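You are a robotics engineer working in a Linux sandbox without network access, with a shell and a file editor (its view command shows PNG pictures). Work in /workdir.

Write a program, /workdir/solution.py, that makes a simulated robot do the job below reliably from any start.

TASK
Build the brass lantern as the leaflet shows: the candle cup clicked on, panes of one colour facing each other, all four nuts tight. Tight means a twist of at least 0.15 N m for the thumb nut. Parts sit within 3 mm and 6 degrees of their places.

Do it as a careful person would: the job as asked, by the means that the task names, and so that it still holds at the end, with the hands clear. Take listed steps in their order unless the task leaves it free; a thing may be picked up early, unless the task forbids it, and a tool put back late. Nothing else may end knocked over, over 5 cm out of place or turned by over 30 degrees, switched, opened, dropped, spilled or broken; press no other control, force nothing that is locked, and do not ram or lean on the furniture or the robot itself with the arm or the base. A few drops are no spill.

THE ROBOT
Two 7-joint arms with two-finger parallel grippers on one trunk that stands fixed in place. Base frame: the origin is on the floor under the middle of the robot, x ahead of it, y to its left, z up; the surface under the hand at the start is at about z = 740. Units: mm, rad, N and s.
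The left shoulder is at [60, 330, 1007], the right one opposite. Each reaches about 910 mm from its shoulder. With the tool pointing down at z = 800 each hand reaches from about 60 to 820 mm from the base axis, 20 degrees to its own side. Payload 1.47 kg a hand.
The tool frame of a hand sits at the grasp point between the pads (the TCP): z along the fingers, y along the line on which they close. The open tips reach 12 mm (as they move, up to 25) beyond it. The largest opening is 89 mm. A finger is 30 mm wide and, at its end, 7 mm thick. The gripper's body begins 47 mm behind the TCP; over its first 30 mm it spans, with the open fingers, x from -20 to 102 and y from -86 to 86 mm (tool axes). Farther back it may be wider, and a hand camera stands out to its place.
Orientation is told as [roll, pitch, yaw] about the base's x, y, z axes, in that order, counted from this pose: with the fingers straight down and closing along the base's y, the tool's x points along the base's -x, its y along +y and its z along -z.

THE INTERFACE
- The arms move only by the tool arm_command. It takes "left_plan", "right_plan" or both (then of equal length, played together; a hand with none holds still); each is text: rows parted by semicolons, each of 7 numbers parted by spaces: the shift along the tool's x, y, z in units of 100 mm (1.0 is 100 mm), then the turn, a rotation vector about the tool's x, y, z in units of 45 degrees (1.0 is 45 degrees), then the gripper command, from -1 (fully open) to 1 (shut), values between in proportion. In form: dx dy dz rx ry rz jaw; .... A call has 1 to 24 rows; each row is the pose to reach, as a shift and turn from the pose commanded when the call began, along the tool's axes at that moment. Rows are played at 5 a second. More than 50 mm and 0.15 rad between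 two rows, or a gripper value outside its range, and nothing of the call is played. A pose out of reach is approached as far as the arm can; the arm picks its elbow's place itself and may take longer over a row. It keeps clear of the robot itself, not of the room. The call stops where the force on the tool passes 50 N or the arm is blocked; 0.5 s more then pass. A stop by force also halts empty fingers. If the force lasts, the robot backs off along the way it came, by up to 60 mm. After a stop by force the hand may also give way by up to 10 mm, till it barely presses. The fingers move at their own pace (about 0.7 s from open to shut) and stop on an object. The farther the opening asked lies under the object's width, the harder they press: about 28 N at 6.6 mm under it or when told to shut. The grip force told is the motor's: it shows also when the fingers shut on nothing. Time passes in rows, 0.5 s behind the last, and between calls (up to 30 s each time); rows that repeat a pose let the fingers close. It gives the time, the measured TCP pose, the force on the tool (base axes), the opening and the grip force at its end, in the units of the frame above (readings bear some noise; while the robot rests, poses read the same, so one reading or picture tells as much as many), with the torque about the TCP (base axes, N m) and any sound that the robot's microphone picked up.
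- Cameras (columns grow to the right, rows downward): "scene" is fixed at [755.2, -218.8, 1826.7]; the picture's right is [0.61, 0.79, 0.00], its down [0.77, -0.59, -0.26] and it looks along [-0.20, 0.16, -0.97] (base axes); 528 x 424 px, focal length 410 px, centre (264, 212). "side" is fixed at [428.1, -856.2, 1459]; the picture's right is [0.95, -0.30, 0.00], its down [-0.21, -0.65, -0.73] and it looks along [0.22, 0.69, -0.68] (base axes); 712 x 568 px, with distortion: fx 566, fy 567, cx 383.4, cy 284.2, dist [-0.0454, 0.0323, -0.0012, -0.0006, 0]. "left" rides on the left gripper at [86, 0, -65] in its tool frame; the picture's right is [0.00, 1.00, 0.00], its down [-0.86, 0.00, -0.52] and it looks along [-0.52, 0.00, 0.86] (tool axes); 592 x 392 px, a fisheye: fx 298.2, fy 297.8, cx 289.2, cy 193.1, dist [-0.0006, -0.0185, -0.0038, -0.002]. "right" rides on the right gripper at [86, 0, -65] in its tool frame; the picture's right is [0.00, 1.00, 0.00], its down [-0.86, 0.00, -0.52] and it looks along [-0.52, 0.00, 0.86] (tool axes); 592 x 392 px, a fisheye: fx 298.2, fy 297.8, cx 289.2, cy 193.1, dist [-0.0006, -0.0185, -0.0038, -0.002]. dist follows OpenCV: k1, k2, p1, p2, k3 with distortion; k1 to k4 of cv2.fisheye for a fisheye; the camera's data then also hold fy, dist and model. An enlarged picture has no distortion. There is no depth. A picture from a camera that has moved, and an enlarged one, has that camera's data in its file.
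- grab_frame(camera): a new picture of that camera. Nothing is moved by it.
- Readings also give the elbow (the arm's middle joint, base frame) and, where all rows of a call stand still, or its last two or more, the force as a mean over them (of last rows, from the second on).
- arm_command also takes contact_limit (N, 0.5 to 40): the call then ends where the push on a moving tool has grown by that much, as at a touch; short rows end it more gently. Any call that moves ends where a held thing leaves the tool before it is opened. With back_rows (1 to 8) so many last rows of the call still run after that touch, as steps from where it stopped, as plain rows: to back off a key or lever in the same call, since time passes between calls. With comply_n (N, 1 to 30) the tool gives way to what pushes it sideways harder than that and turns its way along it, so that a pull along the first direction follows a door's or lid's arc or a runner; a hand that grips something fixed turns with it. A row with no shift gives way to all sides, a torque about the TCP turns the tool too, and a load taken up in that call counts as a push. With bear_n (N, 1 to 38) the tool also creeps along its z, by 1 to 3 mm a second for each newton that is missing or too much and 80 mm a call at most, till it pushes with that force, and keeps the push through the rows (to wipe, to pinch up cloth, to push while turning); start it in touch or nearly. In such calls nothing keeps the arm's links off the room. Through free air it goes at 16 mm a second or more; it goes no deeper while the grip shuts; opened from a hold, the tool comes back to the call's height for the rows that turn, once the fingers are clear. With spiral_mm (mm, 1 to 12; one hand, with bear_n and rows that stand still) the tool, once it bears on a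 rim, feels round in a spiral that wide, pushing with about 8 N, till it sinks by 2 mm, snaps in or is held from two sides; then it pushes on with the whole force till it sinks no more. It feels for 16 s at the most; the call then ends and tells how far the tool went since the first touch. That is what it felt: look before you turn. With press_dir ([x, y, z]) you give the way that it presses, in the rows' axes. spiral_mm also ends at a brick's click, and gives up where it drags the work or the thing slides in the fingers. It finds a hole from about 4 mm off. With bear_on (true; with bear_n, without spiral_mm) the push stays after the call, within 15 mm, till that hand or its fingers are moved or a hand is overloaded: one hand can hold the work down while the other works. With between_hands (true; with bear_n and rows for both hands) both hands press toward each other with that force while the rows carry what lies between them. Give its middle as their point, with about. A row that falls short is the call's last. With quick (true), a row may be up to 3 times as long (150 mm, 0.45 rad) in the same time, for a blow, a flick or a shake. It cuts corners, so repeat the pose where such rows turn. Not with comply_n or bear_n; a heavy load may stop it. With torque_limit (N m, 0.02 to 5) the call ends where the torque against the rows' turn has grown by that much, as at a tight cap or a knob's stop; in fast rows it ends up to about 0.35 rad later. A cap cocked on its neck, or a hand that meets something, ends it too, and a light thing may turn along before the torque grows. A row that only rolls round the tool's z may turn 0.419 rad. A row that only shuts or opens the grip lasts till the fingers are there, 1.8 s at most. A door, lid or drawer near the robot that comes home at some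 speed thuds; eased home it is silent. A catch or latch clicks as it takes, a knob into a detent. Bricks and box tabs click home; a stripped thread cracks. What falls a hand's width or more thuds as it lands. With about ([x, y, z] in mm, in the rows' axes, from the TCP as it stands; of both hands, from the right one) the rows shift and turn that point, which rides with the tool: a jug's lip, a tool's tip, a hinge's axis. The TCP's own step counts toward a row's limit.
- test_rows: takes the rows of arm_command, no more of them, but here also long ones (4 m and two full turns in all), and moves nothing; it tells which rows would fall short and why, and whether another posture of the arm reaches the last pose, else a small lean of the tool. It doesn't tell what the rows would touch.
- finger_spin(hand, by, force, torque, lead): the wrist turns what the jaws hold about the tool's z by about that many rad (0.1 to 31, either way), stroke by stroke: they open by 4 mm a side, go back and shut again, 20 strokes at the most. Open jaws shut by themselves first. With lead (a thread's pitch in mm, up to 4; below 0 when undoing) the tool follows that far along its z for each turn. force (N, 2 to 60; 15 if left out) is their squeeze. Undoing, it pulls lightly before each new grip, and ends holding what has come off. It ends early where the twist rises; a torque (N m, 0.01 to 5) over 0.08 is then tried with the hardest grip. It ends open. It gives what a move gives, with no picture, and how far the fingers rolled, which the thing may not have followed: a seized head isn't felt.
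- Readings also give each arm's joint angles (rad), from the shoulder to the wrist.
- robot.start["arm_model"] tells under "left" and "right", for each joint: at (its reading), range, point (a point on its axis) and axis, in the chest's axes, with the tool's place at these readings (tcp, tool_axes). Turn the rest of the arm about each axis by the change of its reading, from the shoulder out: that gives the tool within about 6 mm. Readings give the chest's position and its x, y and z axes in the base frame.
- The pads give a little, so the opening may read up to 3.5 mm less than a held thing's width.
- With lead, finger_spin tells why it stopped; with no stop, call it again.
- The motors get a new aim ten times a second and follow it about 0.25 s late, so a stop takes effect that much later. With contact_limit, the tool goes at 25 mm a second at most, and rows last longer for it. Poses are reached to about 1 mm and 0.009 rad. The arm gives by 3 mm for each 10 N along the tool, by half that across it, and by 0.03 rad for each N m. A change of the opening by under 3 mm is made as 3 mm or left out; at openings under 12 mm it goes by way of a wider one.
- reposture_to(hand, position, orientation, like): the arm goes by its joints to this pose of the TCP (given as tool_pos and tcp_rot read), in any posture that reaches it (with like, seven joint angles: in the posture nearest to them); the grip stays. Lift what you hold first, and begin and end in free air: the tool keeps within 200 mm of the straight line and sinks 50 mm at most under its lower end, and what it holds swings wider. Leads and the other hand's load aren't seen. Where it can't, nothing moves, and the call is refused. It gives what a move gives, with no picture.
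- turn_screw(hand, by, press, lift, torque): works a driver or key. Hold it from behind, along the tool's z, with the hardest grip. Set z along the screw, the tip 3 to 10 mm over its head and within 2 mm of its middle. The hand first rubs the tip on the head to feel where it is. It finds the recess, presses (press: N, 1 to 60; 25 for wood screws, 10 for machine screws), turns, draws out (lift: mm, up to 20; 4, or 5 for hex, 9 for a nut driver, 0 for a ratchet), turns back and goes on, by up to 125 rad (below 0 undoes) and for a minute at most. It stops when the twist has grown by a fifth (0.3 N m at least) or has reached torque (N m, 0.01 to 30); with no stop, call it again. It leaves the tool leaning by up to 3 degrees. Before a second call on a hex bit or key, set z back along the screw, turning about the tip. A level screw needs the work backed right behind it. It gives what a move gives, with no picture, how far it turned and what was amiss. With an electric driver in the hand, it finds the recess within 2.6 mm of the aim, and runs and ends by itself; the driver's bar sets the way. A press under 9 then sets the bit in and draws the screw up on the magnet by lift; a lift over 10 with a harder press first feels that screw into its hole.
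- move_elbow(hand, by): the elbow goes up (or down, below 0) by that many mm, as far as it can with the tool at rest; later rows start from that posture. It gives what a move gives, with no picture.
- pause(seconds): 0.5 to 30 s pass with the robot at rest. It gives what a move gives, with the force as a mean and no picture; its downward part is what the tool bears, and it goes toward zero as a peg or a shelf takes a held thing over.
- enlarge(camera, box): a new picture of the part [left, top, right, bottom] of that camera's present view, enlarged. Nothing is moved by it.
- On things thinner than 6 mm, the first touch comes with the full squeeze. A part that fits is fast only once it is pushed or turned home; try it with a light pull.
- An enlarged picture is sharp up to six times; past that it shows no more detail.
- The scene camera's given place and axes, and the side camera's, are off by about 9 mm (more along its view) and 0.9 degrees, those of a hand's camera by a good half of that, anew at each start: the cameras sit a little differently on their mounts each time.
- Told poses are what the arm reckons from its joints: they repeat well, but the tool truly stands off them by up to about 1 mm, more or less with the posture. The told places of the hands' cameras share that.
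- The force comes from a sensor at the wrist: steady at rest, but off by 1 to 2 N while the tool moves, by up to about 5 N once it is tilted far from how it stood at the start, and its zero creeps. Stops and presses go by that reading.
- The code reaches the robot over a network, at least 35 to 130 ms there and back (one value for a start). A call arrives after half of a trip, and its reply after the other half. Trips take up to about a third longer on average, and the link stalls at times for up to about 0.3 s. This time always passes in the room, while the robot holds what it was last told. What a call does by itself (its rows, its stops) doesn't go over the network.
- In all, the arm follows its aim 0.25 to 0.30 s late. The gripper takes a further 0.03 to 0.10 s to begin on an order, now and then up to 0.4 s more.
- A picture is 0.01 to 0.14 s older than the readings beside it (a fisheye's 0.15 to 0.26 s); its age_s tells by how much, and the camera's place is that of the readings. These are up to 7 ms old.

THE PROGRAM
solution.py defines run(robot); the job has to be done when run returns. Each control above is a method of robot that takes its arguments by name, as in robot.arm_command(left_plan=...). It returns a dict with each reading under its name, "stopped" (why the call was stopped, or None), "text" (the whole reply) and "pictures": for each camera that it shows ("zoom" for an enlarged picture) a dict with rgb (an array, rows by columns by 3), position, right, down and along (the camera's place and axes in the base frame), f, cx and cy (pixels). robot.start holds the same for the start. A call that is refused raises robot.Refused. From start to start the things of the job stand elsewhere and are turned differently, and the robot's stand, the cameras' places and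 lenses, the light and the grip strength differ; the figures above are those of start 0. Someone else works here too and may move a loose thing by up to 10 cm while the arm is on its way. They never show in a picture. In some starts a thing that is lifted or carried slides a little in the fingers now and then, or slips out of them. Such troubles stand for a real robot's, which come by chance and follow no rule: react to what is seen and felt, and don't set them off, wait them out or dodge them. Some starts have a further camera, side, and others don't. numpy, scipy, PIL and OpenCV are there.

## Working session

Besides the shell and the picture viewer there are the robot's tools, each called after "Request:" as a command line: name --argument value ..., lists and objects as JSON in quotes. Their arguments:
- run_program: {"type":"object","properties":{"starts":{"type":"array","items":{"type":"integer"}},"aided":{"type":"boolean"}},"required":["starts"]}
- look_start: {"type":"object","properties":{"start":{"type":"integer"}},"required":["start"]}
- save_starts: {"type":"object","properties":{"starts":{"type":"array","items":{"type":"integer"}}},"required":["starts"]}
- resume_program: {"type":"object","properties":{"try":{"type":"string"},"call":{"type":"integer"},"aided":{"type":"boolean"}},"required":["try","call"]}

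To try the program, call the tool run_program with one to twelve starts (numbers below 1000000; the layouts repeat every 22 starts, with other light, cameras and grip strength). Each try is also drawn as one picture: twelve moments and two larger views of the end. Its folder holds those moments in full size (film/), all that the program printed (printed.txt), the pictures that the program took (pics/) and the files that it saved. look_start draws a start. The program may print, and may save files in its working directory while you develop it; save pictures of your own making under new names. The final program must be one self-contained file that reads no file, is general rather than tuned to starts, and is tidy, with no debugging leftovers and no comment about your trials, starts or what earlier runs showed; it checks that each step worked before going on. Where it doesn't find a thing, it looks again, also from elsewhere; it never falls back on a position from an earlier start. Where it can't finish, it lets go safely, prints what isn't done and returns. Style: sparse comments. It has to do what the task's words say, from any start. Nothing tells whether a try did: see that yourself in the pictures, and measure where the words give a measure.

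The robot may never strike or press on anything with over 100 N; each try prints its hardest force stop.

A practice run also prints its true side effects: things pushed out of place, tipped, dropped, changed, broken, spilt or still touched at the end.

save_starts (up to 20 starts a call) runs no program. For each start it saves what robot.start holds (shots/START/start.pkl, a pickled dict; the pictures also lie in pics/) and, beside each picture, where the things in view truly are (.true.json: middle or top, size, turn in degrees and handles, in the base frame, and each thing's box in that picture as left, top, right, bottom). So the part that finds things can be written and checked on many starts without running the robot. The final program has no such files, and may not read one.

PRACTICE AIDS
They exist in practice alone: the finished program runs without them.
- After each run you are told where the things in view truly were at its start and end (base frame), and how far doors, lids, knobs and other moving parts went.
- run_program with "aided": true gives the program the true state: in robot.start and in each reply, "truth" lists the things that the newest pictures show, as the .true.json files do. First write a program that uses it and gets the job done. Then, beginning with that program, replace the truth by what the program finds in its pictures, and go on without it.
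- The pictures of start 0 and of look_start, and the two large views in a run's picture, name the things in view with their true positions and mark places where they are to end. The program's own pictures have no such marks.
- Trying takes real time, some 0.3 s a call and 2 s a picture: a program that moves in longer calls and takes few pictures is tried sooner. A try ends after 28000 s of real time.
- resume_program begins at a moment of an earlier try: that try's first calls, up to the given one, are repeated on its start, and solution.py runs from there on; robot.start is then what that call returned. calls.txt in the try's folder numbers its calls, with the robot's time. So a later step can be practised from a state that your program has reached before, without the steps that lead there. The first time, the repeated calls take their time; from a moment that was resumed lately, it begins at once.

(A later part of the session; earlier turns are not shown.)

```bash
cd /workdir; ls; ls src dev runs; wc -l src/*.py dev/*.py
```

```text
__pycache__
dev
pics
runs
shots
solution.py
src
start0
v
dev:
ba.py
build.sh
cam.py
d1.py
d2.py
dbg.py
dbg0.py
dims.py
e1.py
e2.py
e3.py
m.py
off.py
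ortho.py
t1.py
t2.py
t3.py
t4.py
t5.py
t6.py
trace.py
x0.py
x1.py

runs:
002_start1
003_start1
004_start1
005_start1
006_start0
006_start12
006_start14
006_start17
006_start2
006_start6

src:
a_base.py
b_shape.py
c_parts.py
d_fit.py
e_hand.py
f_find.py
g_plan.py
h_job.py
    68 src/a_base.py
    82 src/b_shape.py
   125 src/c_parts.py
   200 src/d_fit.py
   174 src/e_hand.py
   204 src/f_find.py
   106 src/g_plan.py
   323 src/h_job.py
    35 dev/ba.py
    44 dev/cam.py
    30 dev/d1.py
    59 dev/d2.py
    28 dev/dbg.py
    12 dev/dbg0.py
    39 dev/dims.py
    60 dev/e1.py
    30 dev/e2.py
    10 dev/e3.py
    11 dev/m.py
    37 dev/off.py
    11 dev/ortho.py
    12 dev/t1.py
    38 dev/t2.py
     8 dev/t3.py
    29 dev/t4.py
    33 dev/t5.py
    12 dev/t6.py
    71 dev/trace.py
    41 dev/x0.py
    73 dev/x1.py
  2005 total
```

```bash
cd /workdir; cat src/a_base.py src/b_shape.py src/c_parts.py
```

```text
"""Builds the brass lantern: cup, candle, posts, pierced panels, panes, roof, thumb nuts."""
from collections import namedtuple
from functools import lru_cache
from itertools import product

import cv2
import numpy as np
from numpy.linalg import inv, norm
from scipy.optimize import least_squares
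from scipy.spatial.transform import Rotation

TABLE = 740.0
BOARD = 749.0
X, Y, Z = np.eye(3)
DEG = np.pi / 180
RANDOM = np.random.default_rng(0)


# ---------------------------------------------------------------- geometry

def rot(vector):
    return Rotation.from_rotvec(vector).as_matrix()


def rotvec(R):
    return Rotation.from_matrix(R[:3, :3]).as_rotvec()


def frame(p=(0, 0, 0), R=np.eye(3)):
    T = np.eye(4)
    T[:3, :3], T[:3, 3] = R, p
    return T


def shift(x=0.0, y=0.0, z=0.0):
    return frame((x, y, z))


def turn(axis, angle):
    return frame(R=rot(axis * angle))


def apply(T, points):
    return np.asarray(points, float) @ T[:3, :3].T + T[:3, 3]


def unit(v):
    return v / (norm(v, axis=-1, keepdims=True) + 1e-12)


def dot(a, b):
    return (a * b).sum(-1)


def wrap(angle, period=2 * np.pi):
    return (angle + period / 2) % period - period / 2


def heading(v):
    return np.arctan2(v[1], v[0])


def between(a, b):
    """The shortest rotation vector that takes direction a to direction b."""
    axis = np.cross(a, b)
    return unit(axis) * np.arctan2(norm(axis), a @ b)


# ---------------------------------------------------------------- shapes

class Shape:
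    """Convex solids for hiding and clearance, and points on edges for fitting to pictures."""

    def __init__(self, spacing=1.5):
        self.spacing = spacing
        self.solids, self.rows = [], []

    def line(self, a, b, left, right=None, smooth=False):
        a, b = np.asarray(a, float), np.asarray(b, float)
        count = int(norm(b - a) / self.spacing + 0.8)
        for t in (np.arange(count) + 0.5) / count:
            self.rows.append([*(a + (b - a) * t), *unit(b - a), *left, *(left if right is None else right), smooth])

    def loop(self, points, normal):
        for a, b in zip(points, np.roll(points, -1, 0)):
            self.line(a, b, normal)

    def stack(self, levels, edges=True):
        """A solid through a pile of polygons, each counter-clockwise seen from the next."""
        levels = np.asarray(levels, float)
        axis = unit(np.cross(levels[0, 1] - levels[0, 0], levels[0, 2] - levels[0, 1]))
        along = np.roll(levels, -1, 1) - levels
        faces = unit(np.cross(along[:-1], levels[1:] - levels[:-1]))
        count = levels.shape[1]
        for low, high, sides in zip(levels, levels[1:], faces):
            if (high[0] - low[0]) @ axis > 0.01:
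                step = max(1, count // 16)
                normals = np.vstack([sides[::step], -axis, axis])
                corners = np.vstack([low[::step], high[::step]])
                self.solids.append((normals, (np.vstack([low, high]) @ normals.T).max(0), corners))
        if edges:
            caps = np.concatenate([np.tile(-axis, (1, count, 1)), faces, np.tile(axis, (1, count, 1))])
            for i, level in enumerate(levels):
                for j in range(count):
                    under, over = caps[i, j], caps[i + 1, j]
                    self.line(level[j], level[j] + along[i, j], under, over, under @ over > 0.9)
                    if i < len(faces):
                        beside = faces[i, j - 1]
                        self.line(level[j], levels[i + 1, j], beside, over, beside @ over > 0.8)
        return self

    def lathe(self, profile, sides=32, at=(0, 0), edges=True):
        return self.stack([polygon(r, z, sides, at) for r, z in profile], edges)

    def box(self, low, high, edges=False):
        (a, b, c), (d, e, f) = np.minimum(low, high), np.maximum(low, high)
        return self.stack([[(a, b, z), (d, b, z), (d, e, z), (a, e, z)] for z in (c, f)], edges)

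    def done(self):
        rows = np.array(self.rows, float).reshape(-1, 13)
        self.points, self.tangents, self.left, self.right = (rows[:, i:i + 3] for i in (0, 3, 6, 9))
        self.smooth = rows[:, 12] > 0
        self.corners = np.vstack([solid[2] for solid in self.solids])
        halves = np.vstack([(c + np.roll(c, k, 0)) / 2 for _, _, c in self.solids for k in (1, len(c) // 2)])
        self.hull = np.vstack([self.corners, halves, self.points[::4]])
        self.middle = (self.corners.min(0) + self.corners.max(0)) / 2
        self.radius = norm(self.corners - self.middle, axis=1).max()
        return self

    def hides(self, eye, points):
        hidden = np.zeros(len(points), bool)
        for normals, offsets, _ in self.solids:
            gap = offsets - 0.15 - normals @ eye
            rate = (points - eye) @ normals.T
            with np.errstate(divide="ignore", invalid="ignore"):
                t = gap / rate
            enter = np.where(rate < 0, t, 0).max(1)
            hidden |= np.maximum(enter, 0) < np.minimum(np.where(rate > 0, t, 1).min(1), 1)
        return hidden

    def distance(self, points):
        return np.min([(points @ normals.T - offsets).max(1) for normals, offsets, _ in self.solids], 0)


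def polygon(r, z, sides=32, at=(0, 0)):
    angles = (np.arange(sides) + 0.5) * 2 * np.pi / sides
    r = r / np.cos(np.pi / sides) if sides == 4 else r
    return np.c_[at[0] + r * np.cos(angles), at[1] + r * np.sin(angles), np.full(sides, z)]


RODS = np.array([(50, 50), (50, -50), (-50, 50), (-50, -50)], float)
RING = (-85, 72)
HOLDERS = [(x, y) for x in (-99, -33, 33, 99) for y in (-60, 60)]
FLOOR_Z, POST_TOP_Z, ROOF_TOP_Z, ROD_TOP_Z = 23.0, 133.0, 136.0, 152.0


def foot_shape():
    shape = Shape(2).lathe([(70, 0), (70, 9)], 4).lathe([(68.2, 10.5), (63.1, FLOOR_Z)], 4)
    for at in RODS:
        shape.lathe([(3, FLOOR_Z), (3, 131.6)], 4, at).lathe([(3, 131.6), (3, 150.4), (2, ROD_TOP_Z)], 16, at)
    return shape.lathe([(4, FLOOR_Z), (4, 31), (2.8, 32.2)], 16).done()


def cup_shape():
    shape = Shape().lathe([(19, 0), (19, 10)]).lathe([(13.5, 10), (13.5, 27)])
    shape.loop(polygon(11.9, 27), Z)
    return shape.done()


def post_shape():
    shape = Shape().lathe([(9, 0), (9, 110)], 4, edges=False)
    for quarter in range(4):
        R = rot(Z * quarter * np.pi / 2)
        shape.line(R @ [9, 9, 0], R @ [9, 9, 110], R @ X, R @ Y)
        for side in (1, -1):
            shape.line(R @ [9, 2 * side, 5], R @ [9, 2 * side, 105], R @ X)
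        for z, out in ((0, -Z), (110, Z)):
            shape.line(R @ [5.5, -3.75, z], R @ [5.5, 3.75, z], out)
            shape.line(R @ [4.45, -4.45, z], R @ [4.45, 4.45, z], out)
            for side in (1, -1):
                mouth = R @ [9, 3.75 * side, z]
                shape.line(mouth, R @ [9, 9 * side, z], R @ X, out)
                shape.line(mouth, R @ [9, 2 * side, z] - 5 * out, R @ X)
                shape.line(mouth, R @ [5.5, 3.75 * side, z], out)
    return shape.done()


def sheet_shape(height, pierced):
    outline = [(-42.5, 0), (42.5, 0), (44, 5), (44, height - 5),
               (42.5, height), (-42.5, height), (-44, height - 5), (-44, 5)]
    shape = Shape(2).stack([[(x, y, z) for x, z in outline] for y in (1.5, -1.5)])
    for x in np.arange(-28, 29, 14) if pierced else ():
        for y in (1.5, -1.5):
            shape.loop(np.array([(x - 4.5, y, 18), (x, y, 8), (x + 4.5, y, 18), (x, y, 28)]), unit(y * Y))
    return shape.done()


def roof_shape():
    shape = Shape(2).lathe([(64, 0), (64, 3)], 4)
    for at in RODS:
        shape.loop(polygon(4, 3, 16, at), Z)
    shape.lathe([(34, 3), (33.5, 20), (30, 30), (23, 38), (11, 45)], 16, edges=False)
    return shape.lathe([(12, 45), (12, 67.3), (6, 72), (0.5, 74)]).done()


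def nut_shape():
    shape = Shape().lathe([(7.4, 0), (7.4, 12)]).lathe([(12.4, 12), (12.4, 24)]).lathe([(11, 24), (1, 33)])
    shape.loop(polygon(3.8, 0, 16), -Z)
    return shape.done()


def board_shape():
    shape = Shape(3).box((-125, -160, 0), (125, 160, 9), edges=True).lathe([(14.5, 9), (14.5, 22)], 16, RING)
    shape.loop(polygon(11, 22, 16, RING), Z)
    return shape.done()


def rack_shape():
    shape = Shape(4).box((-125, -125, 0), (125, 125, 9), edges=True)
    for x, y in HOLDERS:
        shape.box((x - 6, y - 49, 9), (x + 6, y + 49, 23), edges=True)
    return shape.done()


SHAPES = {
    "foot": foot_shape(), "cup": cup_shape(), "post": post_shape(), "roof": roof_shape(),
    "candle": Shape().lathe([(8.5, 0), (10.5, 2), (10.5, 58), (8.5, 60)]).done(),
    "panel": sheet_shape(36, True), "pane": sheet_shape(72, False),
    "nut": nut_shape(), "board": board_shape(), "rack": rack_shape(),
}


def merged(items):
    """One shape out of several (shape, pose) pairs."""
    whole = Shape()
    whole.rows = np.vstack([np.c_[apply(T, s.points), np.hstack([v @ T[:3, :3].T for v in (s.tangents, s.left, s.right)]),
                                  s.smooth] for s, T in items])
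    for shape, T in items:
        for normals, offsets, corners in shape.solids:
            turned = normals @ T[:3, :3].T
            whole.solids.append((turned, offsets + turned @ T[:3, 3], apply(T, corners)))
    return whole.done()


def tip_depth(opening):
    """How far the fingertips reach beyond the TCP."""
    return np.sqrt(55 ** 2 - (opening / 2 - 9) ** 2) - 29.9


@lru_cache(maxsize=None)
def gripper_shape(opening):
    shape, tip, y = Shape(), tip_depth(opening), opening / 2
    for side in (1, -1):
        shape.stack([[(-x, side * y, z), (x, side * y, z), (x, side * (y + 7), z), (-x, side * (y + 7), z)][::side]
                     for x, z in ((15, tip - 38), (15, tip - 3), (12, tip))], edges=False)
        shape.box((-9, side * y, tip - 38), (9, side * (y + 13), tip - 9))
        link = [(y + 1, tip - 37), (y + 16, tip - 38), (51 + 0.8 * y, tip - 60 - 0.4 * y),
                (51 + 0.8 * y, tip - 74 - 0.3 * y), (45, -92), (min(y + 1, 22), -47)]
        shape.stack([[(x, side * v, z) for v, z in link[::-side]] for x in (16, -16)], edges=False)
    shape.stack([[(-x, -51, z), (x, -51, z), (x, 51, z), (-x, 51, z)] for x, z in ((38, -155), (24, -47))], edges=False)
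    shape.lathe([(95, -300), (95, -215), (48, -190), (48, -155)], 8, edges=False)
    for half, outline in ((15, [(72, -78), (97, -64), (108, -88), (88, -102)]),
                          (6, [(32, -114), (78, -86), (84, -96), (32, -128)])):
        shape.stack([[(x, v, z) for x, z in outline] for v in (-half, half)], edges=False)
    return shape.done()


@lru_cache(maxsize=None)
def finger_shape(opening):
    """What of the gripper can hide things from its own camera."""
    shape = Shape()
    shape.solids = gripper_shape(opening).solids[:9]
    return shape.done()
```

```bash
cd /workdir; cat src/d_fit.py src/e_hand.py
```

```text
# ---------------------------------------------------------------- pictures

LENS_TILT = 31.2 * DEG
LENS = frame((86, 0, -65), np.array([[0, 1, 0], [-np.cos(LENS_TILT), 0, -np.sin(LENS_TILT)],
                                     [-np.sin(LENS_TILT), 0, np.cos(LENS_TILT)]]).T)


class View:
    """A hand camera's picture; mount is the camera's true place relative to its told one."""

    def __init__(self, picture, mount, opening=89.0, table=None):
        self.rgb = np.ascontiguousarray(picture["rgb"])
        self.focal = np.array([picture["f"], picture.get("fy", picture["f"])])
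        self.centre = np.array([picture["cx"], picture["cy"]]) - 0.5
        self.dist = picture["dist"] if picture.get("model") == "fisheye" else None
        u, _, vt = np.linalg.svd(np.array([picture["right"], picture["down"], picture["along"]]).T)
        self.told = frame(picture["position"], u @ vt)
        self.tool = self.told @ inv(LENS)
        self.pose = self.told @ mount
        self.opening, self.table = opening, table
        self.maps = {}

    @property
    def eye(self):
        return self.pose[:3, 3]

    def bend(self, angle):
        return 1 + angle ** 2 * np.polyval(self.dist[::-1], angle ** 2)

    def project(self, points):
        v = (points - self.eye) @ self.pose[:3, :3]
        if self.dist is None:
            return v[..., :2] / np.maximum(v[..., 2:], 1e-3) * self.focal + self.centre
        r = np.hypot(v[..., :1], v[..., 1:2]) + 1e-9
        angle = np.minimum(np.arctan2(r, v[..., 2:]), 1.4)
        return v[..., :2] / r * angle * self.bend(angle) * self.focal + self.centre

    def rays(self, pixels):
        """Directions in the camera's axes."""
        x = (pixels - self.centre) / self.focal
        if self.dist is None:
            return unit(np.c_[x, np.ones(len(x))])
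        angle = r = norm(x, axis=1, keepdims=True)
        for _ in range(10):
            angle = r / self.bend(angle)
        return np.c_[unit(x) * np.sin(angle), np.cos(angle)]

    def inside(self, pixels, margin=3):
        within = ((pixels > margin) & (pixels < np.array(self.rgb.shape[1::-1]) - 1 - margin)).all(-1)
        return within if self.dist is None else within & (norm(pixels - self.centre, axis=-1) < 0.97 * self.focal[0])

    def image(self, level):
        if level not in self.maps:
            self.maps[level] = (cv2.pyrDown(self.image(level - 1)) if level
                                else cv2.GaussianBlur(self.rgb.astype(np.float32), (0, 0), 0.7))
        return self.maps[level]

    def grain(self, level):
        """Edge direction per pixel, as a doubled angle whose length saturates with contrast."""
        if ("grain", level) not in self.maps:
            gx, gy = (cv2.Sobel(self.image(level), cv2.CV_32F, *d, scale=1 / 8) for d in ((1, 0), (0, 1)))
            xx, xy, yy = (gx * gx).sum(2), (gx * gy).sum(2), (gy * gy).sum(2)
            field = np.dstack([xx - yy, 2 * xy]) / (xx + yy + 60)[..., None]
            self.maps["grain", level] = cv2.GaussianBlur(field, (0, 0), 0.6)
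        return self.maps["grain", level]


def lookup(image, pixels):
    flat = pixels.astype(np.float32).reshape(len(pixels), -1, 2)
    values = cv2.remap(image, flat, None, cv2.INTER_LINEAR, borderMode=cv2.BORDER_REPLICATE)
    return values.reshape(pixels.shape[:-1] + image.shape[2:])


class Edges:
    """The edge points of a shape that a view shows, and how they move when the shape does."""

    def __init__(self, view, shape, pose, others=(), most=400):
        self.view = view
        eye = apply(inv(pose), view.eye)
        sight = eye - shape.points
        left, right = (sight * shape.left).sum(1) > 0, (sight * shape.right).sum(1) > 0
        index = np.flatnonzero(np.where(shape.smooth, left ^ right, left | right))
        points = apply(pose, shape.points[index])
        pixels = view.project(points)
        step = view.project(points + 0.1 * shape.tangents[index] @ pose[:3, :3].T) - pixels
        keep = np.flatnonzero(view.inside(pixels))
        length = np.cumsum(norm(step[keep], axis=1))
        if len(keep):
            stride = max(length[-1] / most, np.percentile(np.diff(length, prepend=0), 80))
            keep = keep[np.diff(length // stride, prepend=-1) > 0]
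        keep = keep[~shape.hides(eye, shape.points[index[keep]])]
        self.whole = len(keep)
        ray = apply(pose, shape.middle) - view.eye
        for other, where in [(finger_shape(round(view.opening)), view.tool), *others]:
            offset = apply(where, other.middle) - view.eye
            if len(keep) and norm(np.cross(offset, unit(ray))) < other.radius + shape.radius:
                back = inv(where)
                keep = keep[~other.hides(apply(back, view.eye), apply(back, points[keep]))]
        self.index, self.points, self.pixels = index[keep], points[keep], pixels[keep]
        self.along = unit(step[keep])
        self.across = self.along[:, ::-1] * [1, -1]
        self.rate = np.stack([view.project(self.points + 0.1 * a) - self.pixels for a in (X, Y, Z)], 2) / 0.1
        self.scale = np.median(norm(self.rate, axis=(1, 2))) / 2 ** 0.5 if len(keep) else 1.0

    def motion(self, pivot):
        """Pixel shift per step along, and per turn about, the axes of the pivot frame."""
        swing = np.cross((self.points - pivot[:3, 3])[:, None], self.rate)
        return np.concatenate([self.rate @ pivot[:3, :3], swing @ pivot[:3, :3]], 2)

    def level(self, blur):
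        return int(np.clip(np.round(np.log2(blur * self.scale)), 0, 4))

    def agreement(self, blur, pixels=None):
        level = self.level(blur)
        field = lookup(self.view.grain(level), (self.pixels[None] if pixels is None else pixels) / 2 ** level)
        nx, ny = self.across.T
        return field[..., 0] * (nx * nx - ny * ny) + field[..., 1] * (2 * nx * ny)

    def offsets(self, reach):
        """Signed pixel distances to the likeliest edge across each point, and a trust in each."""
        level = self.level(reach / 4)
        size = 2 ** level
        reach = max(reach * self.scale / size, 1.5)
        steps = np.arange(-np.ceil(reach) - 2, np.ceil(reach) + 2.1, 0.5)
        grid = (self.pixels[:, None, None] / size + steps[:, None, None] * self.across[:, None, None]
                + np.array([-1.5, 0, 1.5])[:, None] * self.along[:, None, None])
        profile = lookup(self.view.image(level), grid).mean(2)
        slope = norm(profile[:, 2:] - profile[:, :-2], axis=2)
        before, middle, after = slope[:, :-2], slope[:, 1:-1], slope[:, 2:]
        steps = steps[2:-2]
        trust = middle ** 2 / (middle ** 2 + 36) * ((middle >= before) & (middle > after))
        merit = trust * middle ** 0.25 * np.exp(-(steps / reach) ** 2)
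        best = np.arange(len(merit)), merit.argmax(1)
        fine = 0.25 * (after[best] - before[best]) / np.maximum(2 * middle[best] - before[best] - after[best], 1e-6)
        return (steps[best[1]] + np.clip(fine, -0.5, 0.5)) * size, trust[best]


class Fit:
    """Fits a shape's pose to views. spread: the prior's deviations along and about the pivot's axes."""

    def __init__(self, shape, pose, views, others, spread, pivot=None):
        self.shape, self.views, self.others = shape, views, others
        self.spread = np.array(spread, float) * [1, 1, 1, DEG, DEG, DEG]
        self.pivot = frame(apply(pose, shape.middle)) if pivot is None else pivot
        self.first, self.step = pose, np.zeros(6)
        self.score = 0.0

    @property
    def pose(self):
        return self.pivot @ frame(self.step[:3], rot(self.step[3:])) @ inv(self.pivot) @ self.first

    def edges(self, most):
        found = [Edges(view, self.shape, self.pose, self.others, most) for view in self.views]
        pivot = self.pivot @ shift(*self.step[:3])
        return [(e, e.motion(pivot)) for e in found if len(e.index) > 5]

    def search(self, blur, count=1200):
        """Random search over the prior's range, narrowing round the best few."""
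        edges = self.edges(160)
        if not edges:
            return self
        width = np.minimum(2.5 * self.spread, 1e3)
        fine = np.minimum(self.spread, blur * np.r_[1, 1, 1, [1.5 / self.shape.radius] * 3])
        tries = RANDOM.uniform(-1, 1, (count, 6)) * width - self.step
        tries[0] = 0
        for blur, width in ((blur, fine), (blur / 2, fine / 2), (blur / 3, fine / 4), (blur / 4, fine)):
            score = sum(e.agreement(blur, e.pixels + (m @ tries.T).transpose(2, 0, 1)).sum(1) for e, m in edges)
            score /= sum(len(e.index) for e, _ in edges)
            score -= 0.003 * (((self.step + tries) / (self.spread + 1e-9)) ** 2).sum(1)
            best = tries[np.argsort(-score)[:12]]
            tries = np.vstack([best, np.repeat(best, 24, 0) + RANDOM.normal(size=(288, 6)) * width])
        self.step, self.score = self.step + best[0], score.max()
        return self

    def refine(self, reaches=(1.5, 1.0, 0.6, 0.4)):
        for reach in reaches:
            rows, misses, trusts = [], [], []
            for e, motion in self.edges(500):
                offset, trust = e.offsets(reach)
                noise = 0.4 + 0.25 * reach * e.scale
                rows.append((e.across[:, :, None] * motion).sum(1) * self.spread / noise)
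                misses.append(offset / noise)
                trusts.append(trust)
            if not rows:
                self.score = 0.0
                return self
            rows, misses, trusts = np.vstack(rows), np.concatenate(misses), np.concatenate(trusts)
            now, change = self.step / (self.spread + 1e-12), np.zeros(6)
            for _ in range(6):
                weight = 0.25 * trusts / (1 + (misses - rows @ change) ** 2 / 2) ** 2
                normal = rows.T @ (rows * weight[:, None]) + np.eye(6)
                change = np.linalg.solve(normal, rows.T @ (weight * misses) - now)
            self.step = self.step + change * self.spread
            self.doubt = np.sqrt(np.diag(inv(normal))) * self.spread
        edges = [e for e, _ in self.edges(500)]
        enough = max(sum(len(e.index) for e in edges), 0.4 * sum(e.whole for e in edges), 30)
        self.score = sum(e.agreement(0.3).sum() for e in edges) / enough
        return self


# ---------------------------------------------------------------- hands

DOWN = np.diag([1.0, -1.0, -1.0])
WIDEST = 88.9


def tool_pose(p, swing, lean=(0, 0, 0)):
    """Fingers down and the camera towards the heading swing, then leant by a level rotation vector."""
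    return frame(p, rot(lean) @ rot(Z * swing) @ DOWN)


def swing_and_lean(T, near):
    lean = between(-Z, T[:3, 2])
    return near + wrap(heading(rot(-lean) @ T[:3, 0]) - near), lean


class Mishap(Exception):
    """Something that a new look and another try may put right."""


class Hand:
    def __init__(self, robot, name, readings):
        self.robot, self.name, self.readings = robot, name, readings
        self.side = 1 if name == "left" else -1
        self.shoulder = np.array(readings["chest position"]) + robot.start["arm_model"][name]["point"][0]
        self.lens = robot.start["pictures"][name]
        self.mount, self.table = np.eye(4), None
        self.width, self.load, self.in_hand = WIDEST, None, None
        self.aim = self.pose

    def call(self, control, **arguments):
        reply = getattr(self.robot, control)(**arguments)
        self.readings.update(reply)
        return reply

    def read(self, what):
        return np.array(self.readings[f"{self.name}_{what}"], float)

    @property
    def pose(self):
        R = Rotation.from_euler("xyz", self.read("tcp_rot")).as_matrix() @ np.diag([-1.0, 1, -1])
        return frame(self.read("tool_pos"), R)

    @property
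    def opening(self):
        return float(self.read("opening"))

    def bearing(self, T):
        return heading(T[:3, 3] - self.shoulder)

    def posture(self, T):
        """With the elbow up: the reach to spare in mm, the wrist's bend, and its roll from mid range."""
        z = T[..., :3, 2]
        forearm = flange = T[..., :3, 3] - 247 * z - self.shoulder
        for _ in range(3):
            out = unit(forearm - dot(forearm, z)[..., None] * z)
            wrist = flange - 76 * out
            reach, way = norm(wrist, axis=-1, keepdims=True), unit(wrist)
            drop = np.arccos(np.minimum((351 ** 2 + reach ** 2 - 298 ** 2) / (702 * reach), 1)) + 12.75 * DEG
            forearm = np.cos(drop) * way - np.sin(drop) * unit(Z - way * way[..., 2:])
        roll = np.arctan2(dot(out, T[..., :3, 1]), dot(out, T[..., :3, 0]))
        return 649 - reach[..., 0], np.arccos(np.clip(dot(forearm, z), -1, 1)), roll

    def strain(self, T):
        """How awkward a pose is; infinite if the arm can't take it."""
        spare, bend, roll = self.posture(T)
        lean = np.arccos(np.clip(-T[..., 2, 2], -1, 1))
        cost = (lean ** 2 + 0.3 * (np.maximum(40 - spare, 0) / 30) ** 2 + 2 * np.maximum(0.45 - bend, 0)
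                + 0.02 * roll ** 2 + 0.3 * np.maximum(abs(roll) - 2, 0))
        return np.where((spare > 5) & (abs(roll) < 2.55) & (bend < 2.2) & (lean < 1.4), cost, np.inf)

    def within_reach(self, T):
        for _ in range(40):
            if self.posture(T)[0] > 8:
                break
            T = frame(5 * unit((self.shoulder - T[:3, 3]) * [1, 1, 0])) @ T
        return T

    def path(self, goals, stride, sweep, start=None):
        """Poses through the goals; the wrist never rolls across its end stop."""
        last = self.aim if start is None else start
        _, _, _, _, forearm, _, wrist = self.read("joint angles")
        roll = self.posture(last)[2] if start is not None or abs(forearm) > 1.2 else self.side * wrist
        swing, lean = swing_and_lean(last, self.bearing(last) + roll)
        poses = []
        for goal in goals:
            to_swing, to_lean = swing_and_lean(goal, self.bearing(goal) + self.posture(goal)[2])
            way = goal[:3, 3] - last[:3, 3]
            count = int(1.25 * max(norm(way) / stride, (abs(to_swing - swing) + norm(to_lean - lean)) / sweep)) + 1
            for t in np.arange(1, count + 1) / count:
                t -= 0.25 * np.sin(2 * np.pi * t) / (2 * np.pi)
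                poses.append(tool_pose(last[:3, 3] + way * t, swing + (to_swing - swing) * t, lean + (to_lean - lean) * t))
            last, swing, lean = goal, to_swing, to_lean
        return poses

    def rows(self, poses):
        steps = [inv(self.aim) @ T for T in poses]
        jaw = np.clip(1 - 2 * self.width / WIDEST, -1, 1)
        text = ";".join(" ".join(f"{v:.5f}" for v in (*s[:3, 3] / 100, *rotvec(s) / (np.pi / 4), jaw)) for s in steps)
        return {self.name + "_plan": text}

    def play(self, poses, **options):
        stopped = self.call("arm_command", **self.rows(poses), **options)["stopped"]
        self.aim = self.pose if stopped or "bear_n" in options or "comply_n" in options else poses[-1]
        return stopped

    def move(self, *goals, stride=45, sweep=0.14, still=1, **options):
        """Goes through the goals; tells why it was stopped, if it was."""
        poses = self.path(goals, stride, sweep)
        poses += poses[-1:] * still
        for part in np.array_split(np.array(poses), -(-len(poses) // 24)):
            stopped = self.play(part, **options)
            if stopped:
                return stopped
        return None

    def grip(self, width):
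        self.width = width
        self.play([self.aim])
        return self.opening

    def rest(self, seconds=0.5):
        self.call("pause", seconds=seconds)

    def picture(self, points=None, margin=8):
        """The camera's whole view, or an enlarged one of the given points."""
        if points is not None:
            lens, camera = self.lens, self.pose @ LENS
            told = dict(lens, position=camera[:3, 3], right=camera[:3, 0], down=camera[:3, 1], along=camera[:3, 2])
            pixels = View(told, self.mount).project(np.asarray(points))
            size = np.array(lens["rgb"].shape[1::-1])
            low, high = np.clip(pixels.min(0) - margin, 0, size - 60), np.clip(pixels.max(0) + margin, 60, size)
            grow = np.maximum(60 - (high - low), 0) / 2
            box = [int(v) for v in (*np.maximum(low - grow, 0), *np.minimum(high + grow, size))]
            reply = self.call("enlarge", camera=self.name, box=box)
            return View(reply["pictures"]["zoom"], self.mount, self.opening, self.table)
        return View(self.call("grab_frame", camera=self.name)["pictures"][self.name], self.mount, self.opening, self.table)


def calibrate(views):
    """The camera's mount, from features that views from several poses have in common."""
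    sift = cv2.SIFT_create(contrastThreshold=0.02, enable_precise_upscale=True)
    features, pairs = [], []
    for view in views:
        keys, looks = sift.detectAndCompute(cv2.cvtColor(view.rgb, cv2.COLOR_RGB2GRAY), None)
        features.append((np.array([key.pt for key in keys]), looks))
    for i, (pixels, looks) in enumerate(features):
        for j, (pixels2, looks2) in enumerate(features[:i]):
            matches = [(a.queryIdx, a.trainIdx) for a, b in cv2.BFMatcher().knnMatch(looks, looks2, k=2)
                       if a.distance < 0.8 * b.distance]
            a, b = np.array(matches, int).reshape(-1, 2).T
            moved = norm(pixels[a] - pixels2[b], axis=1) > 4
            pairs.append((i, j, views[i].rays(pixels[a[moved]]), views[j].rays(pixels2[b[moved]])))

    def misses(x):
        poses = [view.told @ frame(x[:3] + d[:3], rot(x[3:6] + d[3:])) for view, d in zip(views, x[6:].reshape(-1, 6))]
        out = []
        for i, j, a, b in pairs:
            a, b, base = a @ poses[i][:3, :3].T, b @ poses[j][:3, :3].T, poses[j][:3, 3] - poses[i][:3, 3]
            one, two = np.cross(base, a), np.cross(base, b)
            out.append(300 * (one * b).sum(1) / np.sqrt((one ** 2 + two ** 2).sum(1)))
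        return np.concatenate(out)

    def cost(x, noise):
        miss = misses(x) / noise
        return np.r_[np.sign(miss) * np.sqrt(np.log1p(miss ** 2)), x / prior]

    prior = np.r_[5, 5, 5, 0.01, 0.01, 0.01, np.tile([0.3, 0.3, 0.3, 0.0006, 0.0006, 0.0006], len(views))]
    x = np.zeros(len(prior))
    for noise in (5, 1.5, 0.6):
        x = least_squares(cost, x, x_scale=prior, args=(noise,), max_nfev=15).x
    return frame(x[:3], rot(x[3:6]))
```

```bash
cd /workdir; cat src/f_find.py src/g_plan.py
```

```text
# ---------------------------------------------------------------- finding things

# How each kind can rest: (tilt, the turn about the vertical after which it looks the same), in degrees.
RESTS = {
    "foot": [(0, 90)], "roof": [(0, 90)],
    "cup": [(0, 0), (180, 0), (90, 360)], "candle": [(0, 0), (90, 360)], "post": [(0, 90), (90, 180)],
    "panel": [(0, 180), (90, 180)], "pane": [(0, 180), (90, 180)], "nut": [(0, 0), (90, 360), (143.6, 360)],
}
ROUND, SHEETS, TRAYS = ("cup", "candle", "nut"), ("panel", "pane"), ("board", "rack")
WORK_AREA = np.array([(440, -720), (900, 580)], float)


class Part:
    def __init__(self, kind, colour, pose, score=0.0):
        self.kind, self.colour, self.pose, self.score = kind, colour, pose, score
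        self.shape = SHAPES[kind]
        self.seat = None

    @property
    def middle(self):
        return apply(self.pose, self.shape.middle)

    @property
    def corners(self):
        return apply(self.pose, self.shape.corners)

    def distance(self, points):
        return self.shape.distance(apply(inv(self.pose), points))

    def fit(self, views, others, spread, pivot=None):
        """A fit to the views; spread is along and about the pivot's axes, upright ones if none is given."""
        if pivot is None:
            pivot = frame(self.middle) @ turn(Z, heading(self.pose[:3, 0]))
        spread = np.array(spread, float)
        if self.kind in ROUND:
            spread[3:][abs(self.pose[:3, 2] @ pivot[:3, :3]) > 0.9] = 0
        hiding = [(part.shape, part.pose) for part in others if part is not self]
        return Fit(self.shape, self.pose, views, hiding, spread, pivot)


def resting(kind, tilt, yaw):
    """The pose that has the part's middle over the origin and its lowest point at height 0."""
    T = turn(Z, yaw * DEG) @ turn(X, tilt * DEG) @ shift(*-SHAPES[kind].middle)
    return shift(z=-apply(T, SHAPES[kind].corners)[:, 2].min()) @ T


def rests(kind):
    if kind in TRAYS:
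        return [resting(kind, 0, yaw) for yaw in range(-20, 21, 2)]
    step = min(400 / SHAPES[kind].radius, 24)
    return [resting(kind, tilt, yaw) for tilt, period in RESTS[kind] for yaw in np.arange(0, period or 1, step)]


def table_colour(views):
    grid = np.mgrid[500:820:8, -600:500:8, TABLE:TABLE + 1].reshape(3, -1).T
    pixels = [view.project(grid) for view in views]
    seen = np.vstack([lookup(view.image(0), p[view.inside(p)]) for view, p in zip(views, pixels)])
    seen = seen[np.argsort((seen[:, 0] + 8) / (seen[:, 1] + 8))]
    return np.median(seen[len(seen) // 20:len(seen) // 3], 0)


def colours(rgb, table):
    """Which pixels have which colour, judged against the table's own."""
    r, g, b = np.moveaxis(np.log((rgb + 8) / (table + 8)), -1, 0)
    warm, red = r - b, r - g
    return {
        "brass": (warm > 1.08) & (red < 0.27 + 0.22 * warm) & (red > 0.12 + 0.17 * warm),
        "orange": (warm > 0.8) & (red > 0.3 + 0.21 * warm) & (r > -0.05),
        "dark": (warm > 0.5) & (red > 0.2 + 0.27 * warm) & (r < -0.1),
        "white": (warm > 0.25) & (warm < 0.68) & (red < 0.08 + 0.5 * warm) & (r > 0.1),
        "blue": (warm < 0.55) & (red > 0.09 + 0.5 * warm),
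        "wood": (warm > 0.68) & (warm < 1.08) & (red < 0.2 + 0.3 * warm),
        "table": (abs(warm) < 0.17) & (abs(red - 0.5 * warm) < 0.07),
    }


class Survey:
    """For each point of a grid over the table, the share of the views that show each colour there."""
    STEP, RISE = 3, 6

    def __init__(self, views, area):
        self.views = views
        (x0, y0), (x1, y1) = area
        self.grid = np.moveaxis(np.mgrid[x0:x1:self.STEP, y0:y1:self.STEP], 0, -1)
        self.layers, self.labels = {}, []
        for view in views:
            masks = colours(view.image(0), view.table)
            self.names = list(masks)
            label = np.select(list(masks.values()), range(2, len(masks) + 2), 1).astype(np.uint8)
            label[~view.inside(np.moveaxis(np.indices(label.shape)[::-1], 0, -1))] = 0
            for _, _, corners in finger_shape(round(view.opening)).solids:
                outline = cv2.convexHull(view.project(apply(view.tool, corners)).astype(np.int32))
                cv2.fillConvexPoly(label, outline, 0)
            self.labels.append(label)

    def level(self, z):
        return max(round((z - TABLE - 2) / self.RISE), 0)

    def share(self, colour, level):
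        if level not in self.layers:
            points = np.dstack([self.grid, np.full(self.grid.shape[:2], TABLE + 2 + level * self.RISE)])
            seen = np.array([cv2.remap(label, view.project(points).astype(np.float32), None, cv2.INTER_NEAREST)
                             for view, label in zip(self.views, self.labels)])
            count = np.float32(0.7) + (seen > 0).sum(0, np.float32)
            self.layers[level] = {name: (seen == i + 2).sum(0, np.float32) / count for i, name in enumerate(self.names)}
        return self.layers[level][colour]

    def covered(self, parts, margin):
        """The cells of the grid that lie under or near the parts."""
        mask = np.zeros(self.grid.shape[:2], np.uint8)
        for part in parts:
            cells = np.round((part.corners[:, :2] - self.grid[0, 0]) / self.STEP).astype(np.int32)
            cv2.fillConvexPoly(mask, cv2.convexHull(cells[:, ::-1].copy()), 1)
        return cv2.distanceTransform(1 - mask, cv2.DIST_L2, 5) <= margin / self.STEP

    def match(self, kind, shares, pose):
        """How well the colour fills the part's outline, and stops there, at each place of the grid."""
        shape = SHAPES[kind]
        points = apply(pose, shape.points[np.linspace(0, len(shape.points) - 1, 61).astype(int)])
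        outward = points - apply(pose, shape.middle)
        total = 0
        for weight, probes in ((1, points - 2.5 * unit(outward)), (-0.7, points + 7 * unit(outward * [1, 1, 0]))):
            for probe in probes:
                cells = -np.round(probe[:2] / self.STEP).astype(int)
                total = total + weight * np.roll(shares(self.level(probe[2])), cells, (0, 1))
        return total / len(points)

    def find(self, kind, colour, count, known):
        """Up to so many parts of a kind that are not among the known ones, the surest first."""
        poses = [shift(z=TABLE if kind in TRAYS else TABLE + 5) @ pose for pose in rests(kind)]
        free = ~self.covered([part for part in known if part.colour == colour], 5)
        shares = lru_cache(lambda level: self.share(colour, level) * free)
        matches = np.array([self.match(kind, shares, pose) for pose in poses])
        best = matches.max(0) * free * np.where(self.grid[..., 0] < 810, 1, 0.3)
        found = []
        for _ in range(count + 8):
            cell = np.unravel_index(best.argmax(), best.shape)
            if best[cell] < 0.06 or sum(part.score > 0.38 + 0.5 * best[cell] for part in found) >= count:
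                break
            near = norm(self.grid - self.grid[cell], axis=2)
            scores, places = matches[:, near < 10], self.grid[near < 10]
            guesses = [Part(kind, colour, shift(*places[scores[i].argmax()]) @ poses[i])
                       for i in np.argsort(-scores.max(1))[:12 if kind in ROUND else 4]]
            part = self.confirm(guesses, known + found)
            if part:
                part.score += 0.5 * best[cell]
                found.append(part)
                best[self.covered([part], 6)] = 0
            best[near < 18] = 0
        return sorted(found, key=lambda part: -part.score)[:count]

    def confirm(self, guesses, known):
        guesses = [guess for guess in guesses if not any(overlap(guess, part) for part in known)]
        if not guesses:
            return None
        middle = guesses[0].middle
        views = sorted((view for view in self.views if view.inside(view.project(middle), 15)),
                       key=lambda view: norm(view.eye - middle))[:5]
        part = likeliest(guesses, views, known, (2.5, 1.5, 1))
        return part if part.score > 0.25 and not any(overlap(part, other) for other in known) else None


def ground(points, known):
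    """The height of the table, or of the board or rack on it, under each point."""
    level = np.array(points) * [1, 1, 0] + [0, 0, TABLE + 4]
    height = np.full(len(level), TABLE)
    for tray in known:
        if tray.kind in TRAYS:
            size = tray.shape.corners.max(0)[:2]
            height[(abs(apply(inv(tray.pose), level)[:, :2]) < size).all(1)] = BOARD
    return height


def likeliest(guesses, views, known, reaches):
    """Sets each guess on the ground and fits it; one that lies across an edge may lean."""
    fits = []
    for guess in guesses:
        heights = ground(guess.corners, known) if guess.kind not in TRAYS else np.array([TABLE])
        guess.pose = shift(z=heights.mean() - guess.corners[:, 2].min()) @ guess.pose
        across = np.ptp(heights) > 0
        lean = 220 / guess.shape.radius if across else 2.5 if guess.kind in SHEETS else 1
        turned = min(200 / guess.shape.radius, 8)
        fits.append(guess.fit(views, known, (3, 3, 3 if across else 1, lean, lean, turned)).search(reaches[0], 400))
    parts = []
    for fit in sorted(fits, key=lambda fit: -fit.score)[:4]:
        part = Part(guesses[0].kind, guesses[0].colour, fit.refine(reaches).pose)
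        sunk = (ground(part.corners, known) - part.corners[:, 2]).max() if part.kind not in TRAYS else 0
        part.score = fit.score - 0.03 * max(abs(sunk) - 2.5, 0)
        parts.append(part)
    return max(parts, key=lambda part: part.score)


def overlap(a, b):
    if norm(a.middle - b.middle) > a.shape.radius + b.shape.radius or (a.kind in TRAYS) != (b.kind in TRAYS):
        return False
    points = a.middle + 0.7 * (apply(a.pose, a.shape.points[::5]) - a.middle)
    return (b.distance(points) < 1).mean() > 0.15


STOCK = [("board", "wood", 1), ("rack", "wood", 1), ("foot", "brass", 1), ("roof", "brass", 1), ("post", "dark", 4),
         ("candle", "white", 1), ("pane", "blue", 2), ("pane", "orange", 2), ("cup", "brass", 1),
         ("panel", "brass", 4), ("nut", "brass", 4)]


# ---------------------------------------------------------------- planning

# Where a part can be gripped: its height there, its width, the turn between closing directions,
# how far the fingertips may reach past that place, and a cost.
HOLDS = {
    "cup": [(19, 27, 15, (7, 4), 0)],
    "candle": [(48, 21, 15, (12, 7), 0)],
    "post": [(96, 18, 90, (14, 7), 0)],
    "panel": [(29, 3, 180, (5,), 0)],
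    "pane": [(62, 3, 180, (10,), 0)],
    "roof": [(58, 24, 15, (9,), 0)],
    "nut": [(18, 24.8, 15, (9, 6, 3), 0)],
}
Grasp = namedtuple("Grasp", "pose width opening")


@lru_cache(maxsize=None)
def grasps(kind):
    """Tool poses in the part's own frame, with their costs."""
    found, costs = [], []
    for height, width, step, reaches, cost in HOLDS[kind]:
        for around, pitch, (rank, reach), aside, room in product(
                range(0, 360, step), (*range(-160, 161, 10), -5, 5), enumerate(reaches), (0, 7, -7), (14, 8)):
            if abs(pitch) > 20 and kind == "roof" or aside and abs(pitch) < 30:
                continue
            pose = tool_pose((0, 0, height), around * DEG) @ turn(Y, pitch * DEG) @ shift(aside, 0, reach - tip_depth(width))
            found.append(Grasp(pose, width, max(width + room, 13)))
            costs.append(cost + 0.08 * rank + 0.015 * abs(aside) + 0.25 * (room < 10))
    return found, np.array([grasp.pose for grasp in found]), np.array(costs)


def alike(kind, pose):
    """The poses in which the part is just as well placed."""
    step = 15 if kind in ROUND else 180 if kind in SHEETS else 90
    return [pose @ turn(Z, angle * DEG) for angle in range(0, 360, step)]


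def clearance(shape, pose, parts):
    """Roughly the gap between a shape and the parts; the ground may come a little nearer."""
    points = apply(pose, shape.hull)
    gap = points[:, 2].min() - TABLE + 2
    for part in parts:
        near = points[norm(points - part.middle, axis=1) < part.shape.radius + 30]
        if len(near) and near[:, 2].min() < part.corners[:, 2].max() + 60:
            theirs = apply(inv(pose) @ part.pose, part.shape.hull)
            gap = min(gap, min(part.distance(near).min(), shape.distance(theirs).min()) + 2 * (part.kind in TRAYS))
    return gap


def plan(hand, part, targets, rises, parts, allowed=None):
    """The easiest (cost, grasp, target) that takes the part to one of the targets, or None.

    rises: the heights over the target at which the hand has to be able to hold it."""
    found, poses, costs = grasps(part.kind)
    picks = part.pose @ poses
    costs = costs + np.maximum.reduce([hand.strain(T) for T in (picks, picks @ shift(z=-HOVER), shift(z=LIFT) @ picks)])
    costs[abs(picks[:, 2, 1]) > 0.45] = np.inf
    if allowed:
        costs[~allowed(poses)] = np.inf
    index = np.flatnonzero(np.isfinite(costs))
    places = np.array(targets)[:, None] @ poses[index]
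    totals = costs[index] + np.maximum.reduce([hand.strain(shift(z=rise) @ places) for rise in (0, *rises)])
    totals[abs(places[..., 2, 1]) > 0.2] = np.inf
    others = [other for other in parts if other is not part]

    @lru_cache(maxsize=None)
    def room_to_pick(i):
        shape = gripper_shape(found[i].opening)
        if apply(picks[i], shape.corners)[:, 2].min() < TABLE + 1:
            return 0
        return min(clearance(shape, picks[i] @ shift(z=-back), parts) for back in (0, 25))

    best, checks = None, 0
    for flat in np.argsort(totals, axis=None):
        k, j = np.unravel_index(flat, totals.shape)
        if not totals[k, j] < (best[0] if best else np.inf) or checks > 400:
            break
        room = room_to_pick(index[j])
        if room >= 2.5:
            checks += 1
            shape = gripper_shape(found[index[j]].opening)
            room = min(room, clearance(shape, places[k, j], others))
            if room >= 2.5:
                room = min(room, clearance(shape, shift(z=25) @ places[k, j], others))
            cost = totals[k, j] + 0.1 * max(5 - room, 0)
            if room >= 2.5 and (not best or cost < best[0]):
                best = cost, found[index[j]], targets[k]
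    return best


def viewpoint(at, swing, raised, distance=320):
    """The tool pose whose camera looks at a place on the table."""
    T = tool_pose((0, 0, 0), swing * DEG) @ turn(Y, raised * DEG)
    camera = T @ LENS
    return frame(np.array([*at[:2], TABLE]) - distance * camera[:3, 2] - camera[:3, 3], T[:3, :3])


HOVER, LIFT = 55, 35
VIEWPOINTS = {
    "right": [((640, -300), -100, 10), ((660, -480), -20, 22), ((690, -330), 0, 42), ((640, -380), 90, 10),
              ((660, -140), 30, 28), ((650, -30), -60, 15)],
    "left": [((640, 280), 100, 10), ((660, 380), 10, 22), ((690, 250), 0, 42), ((640, 280), -90, 10),
             ((660, 60), -30, 28)],
}
```

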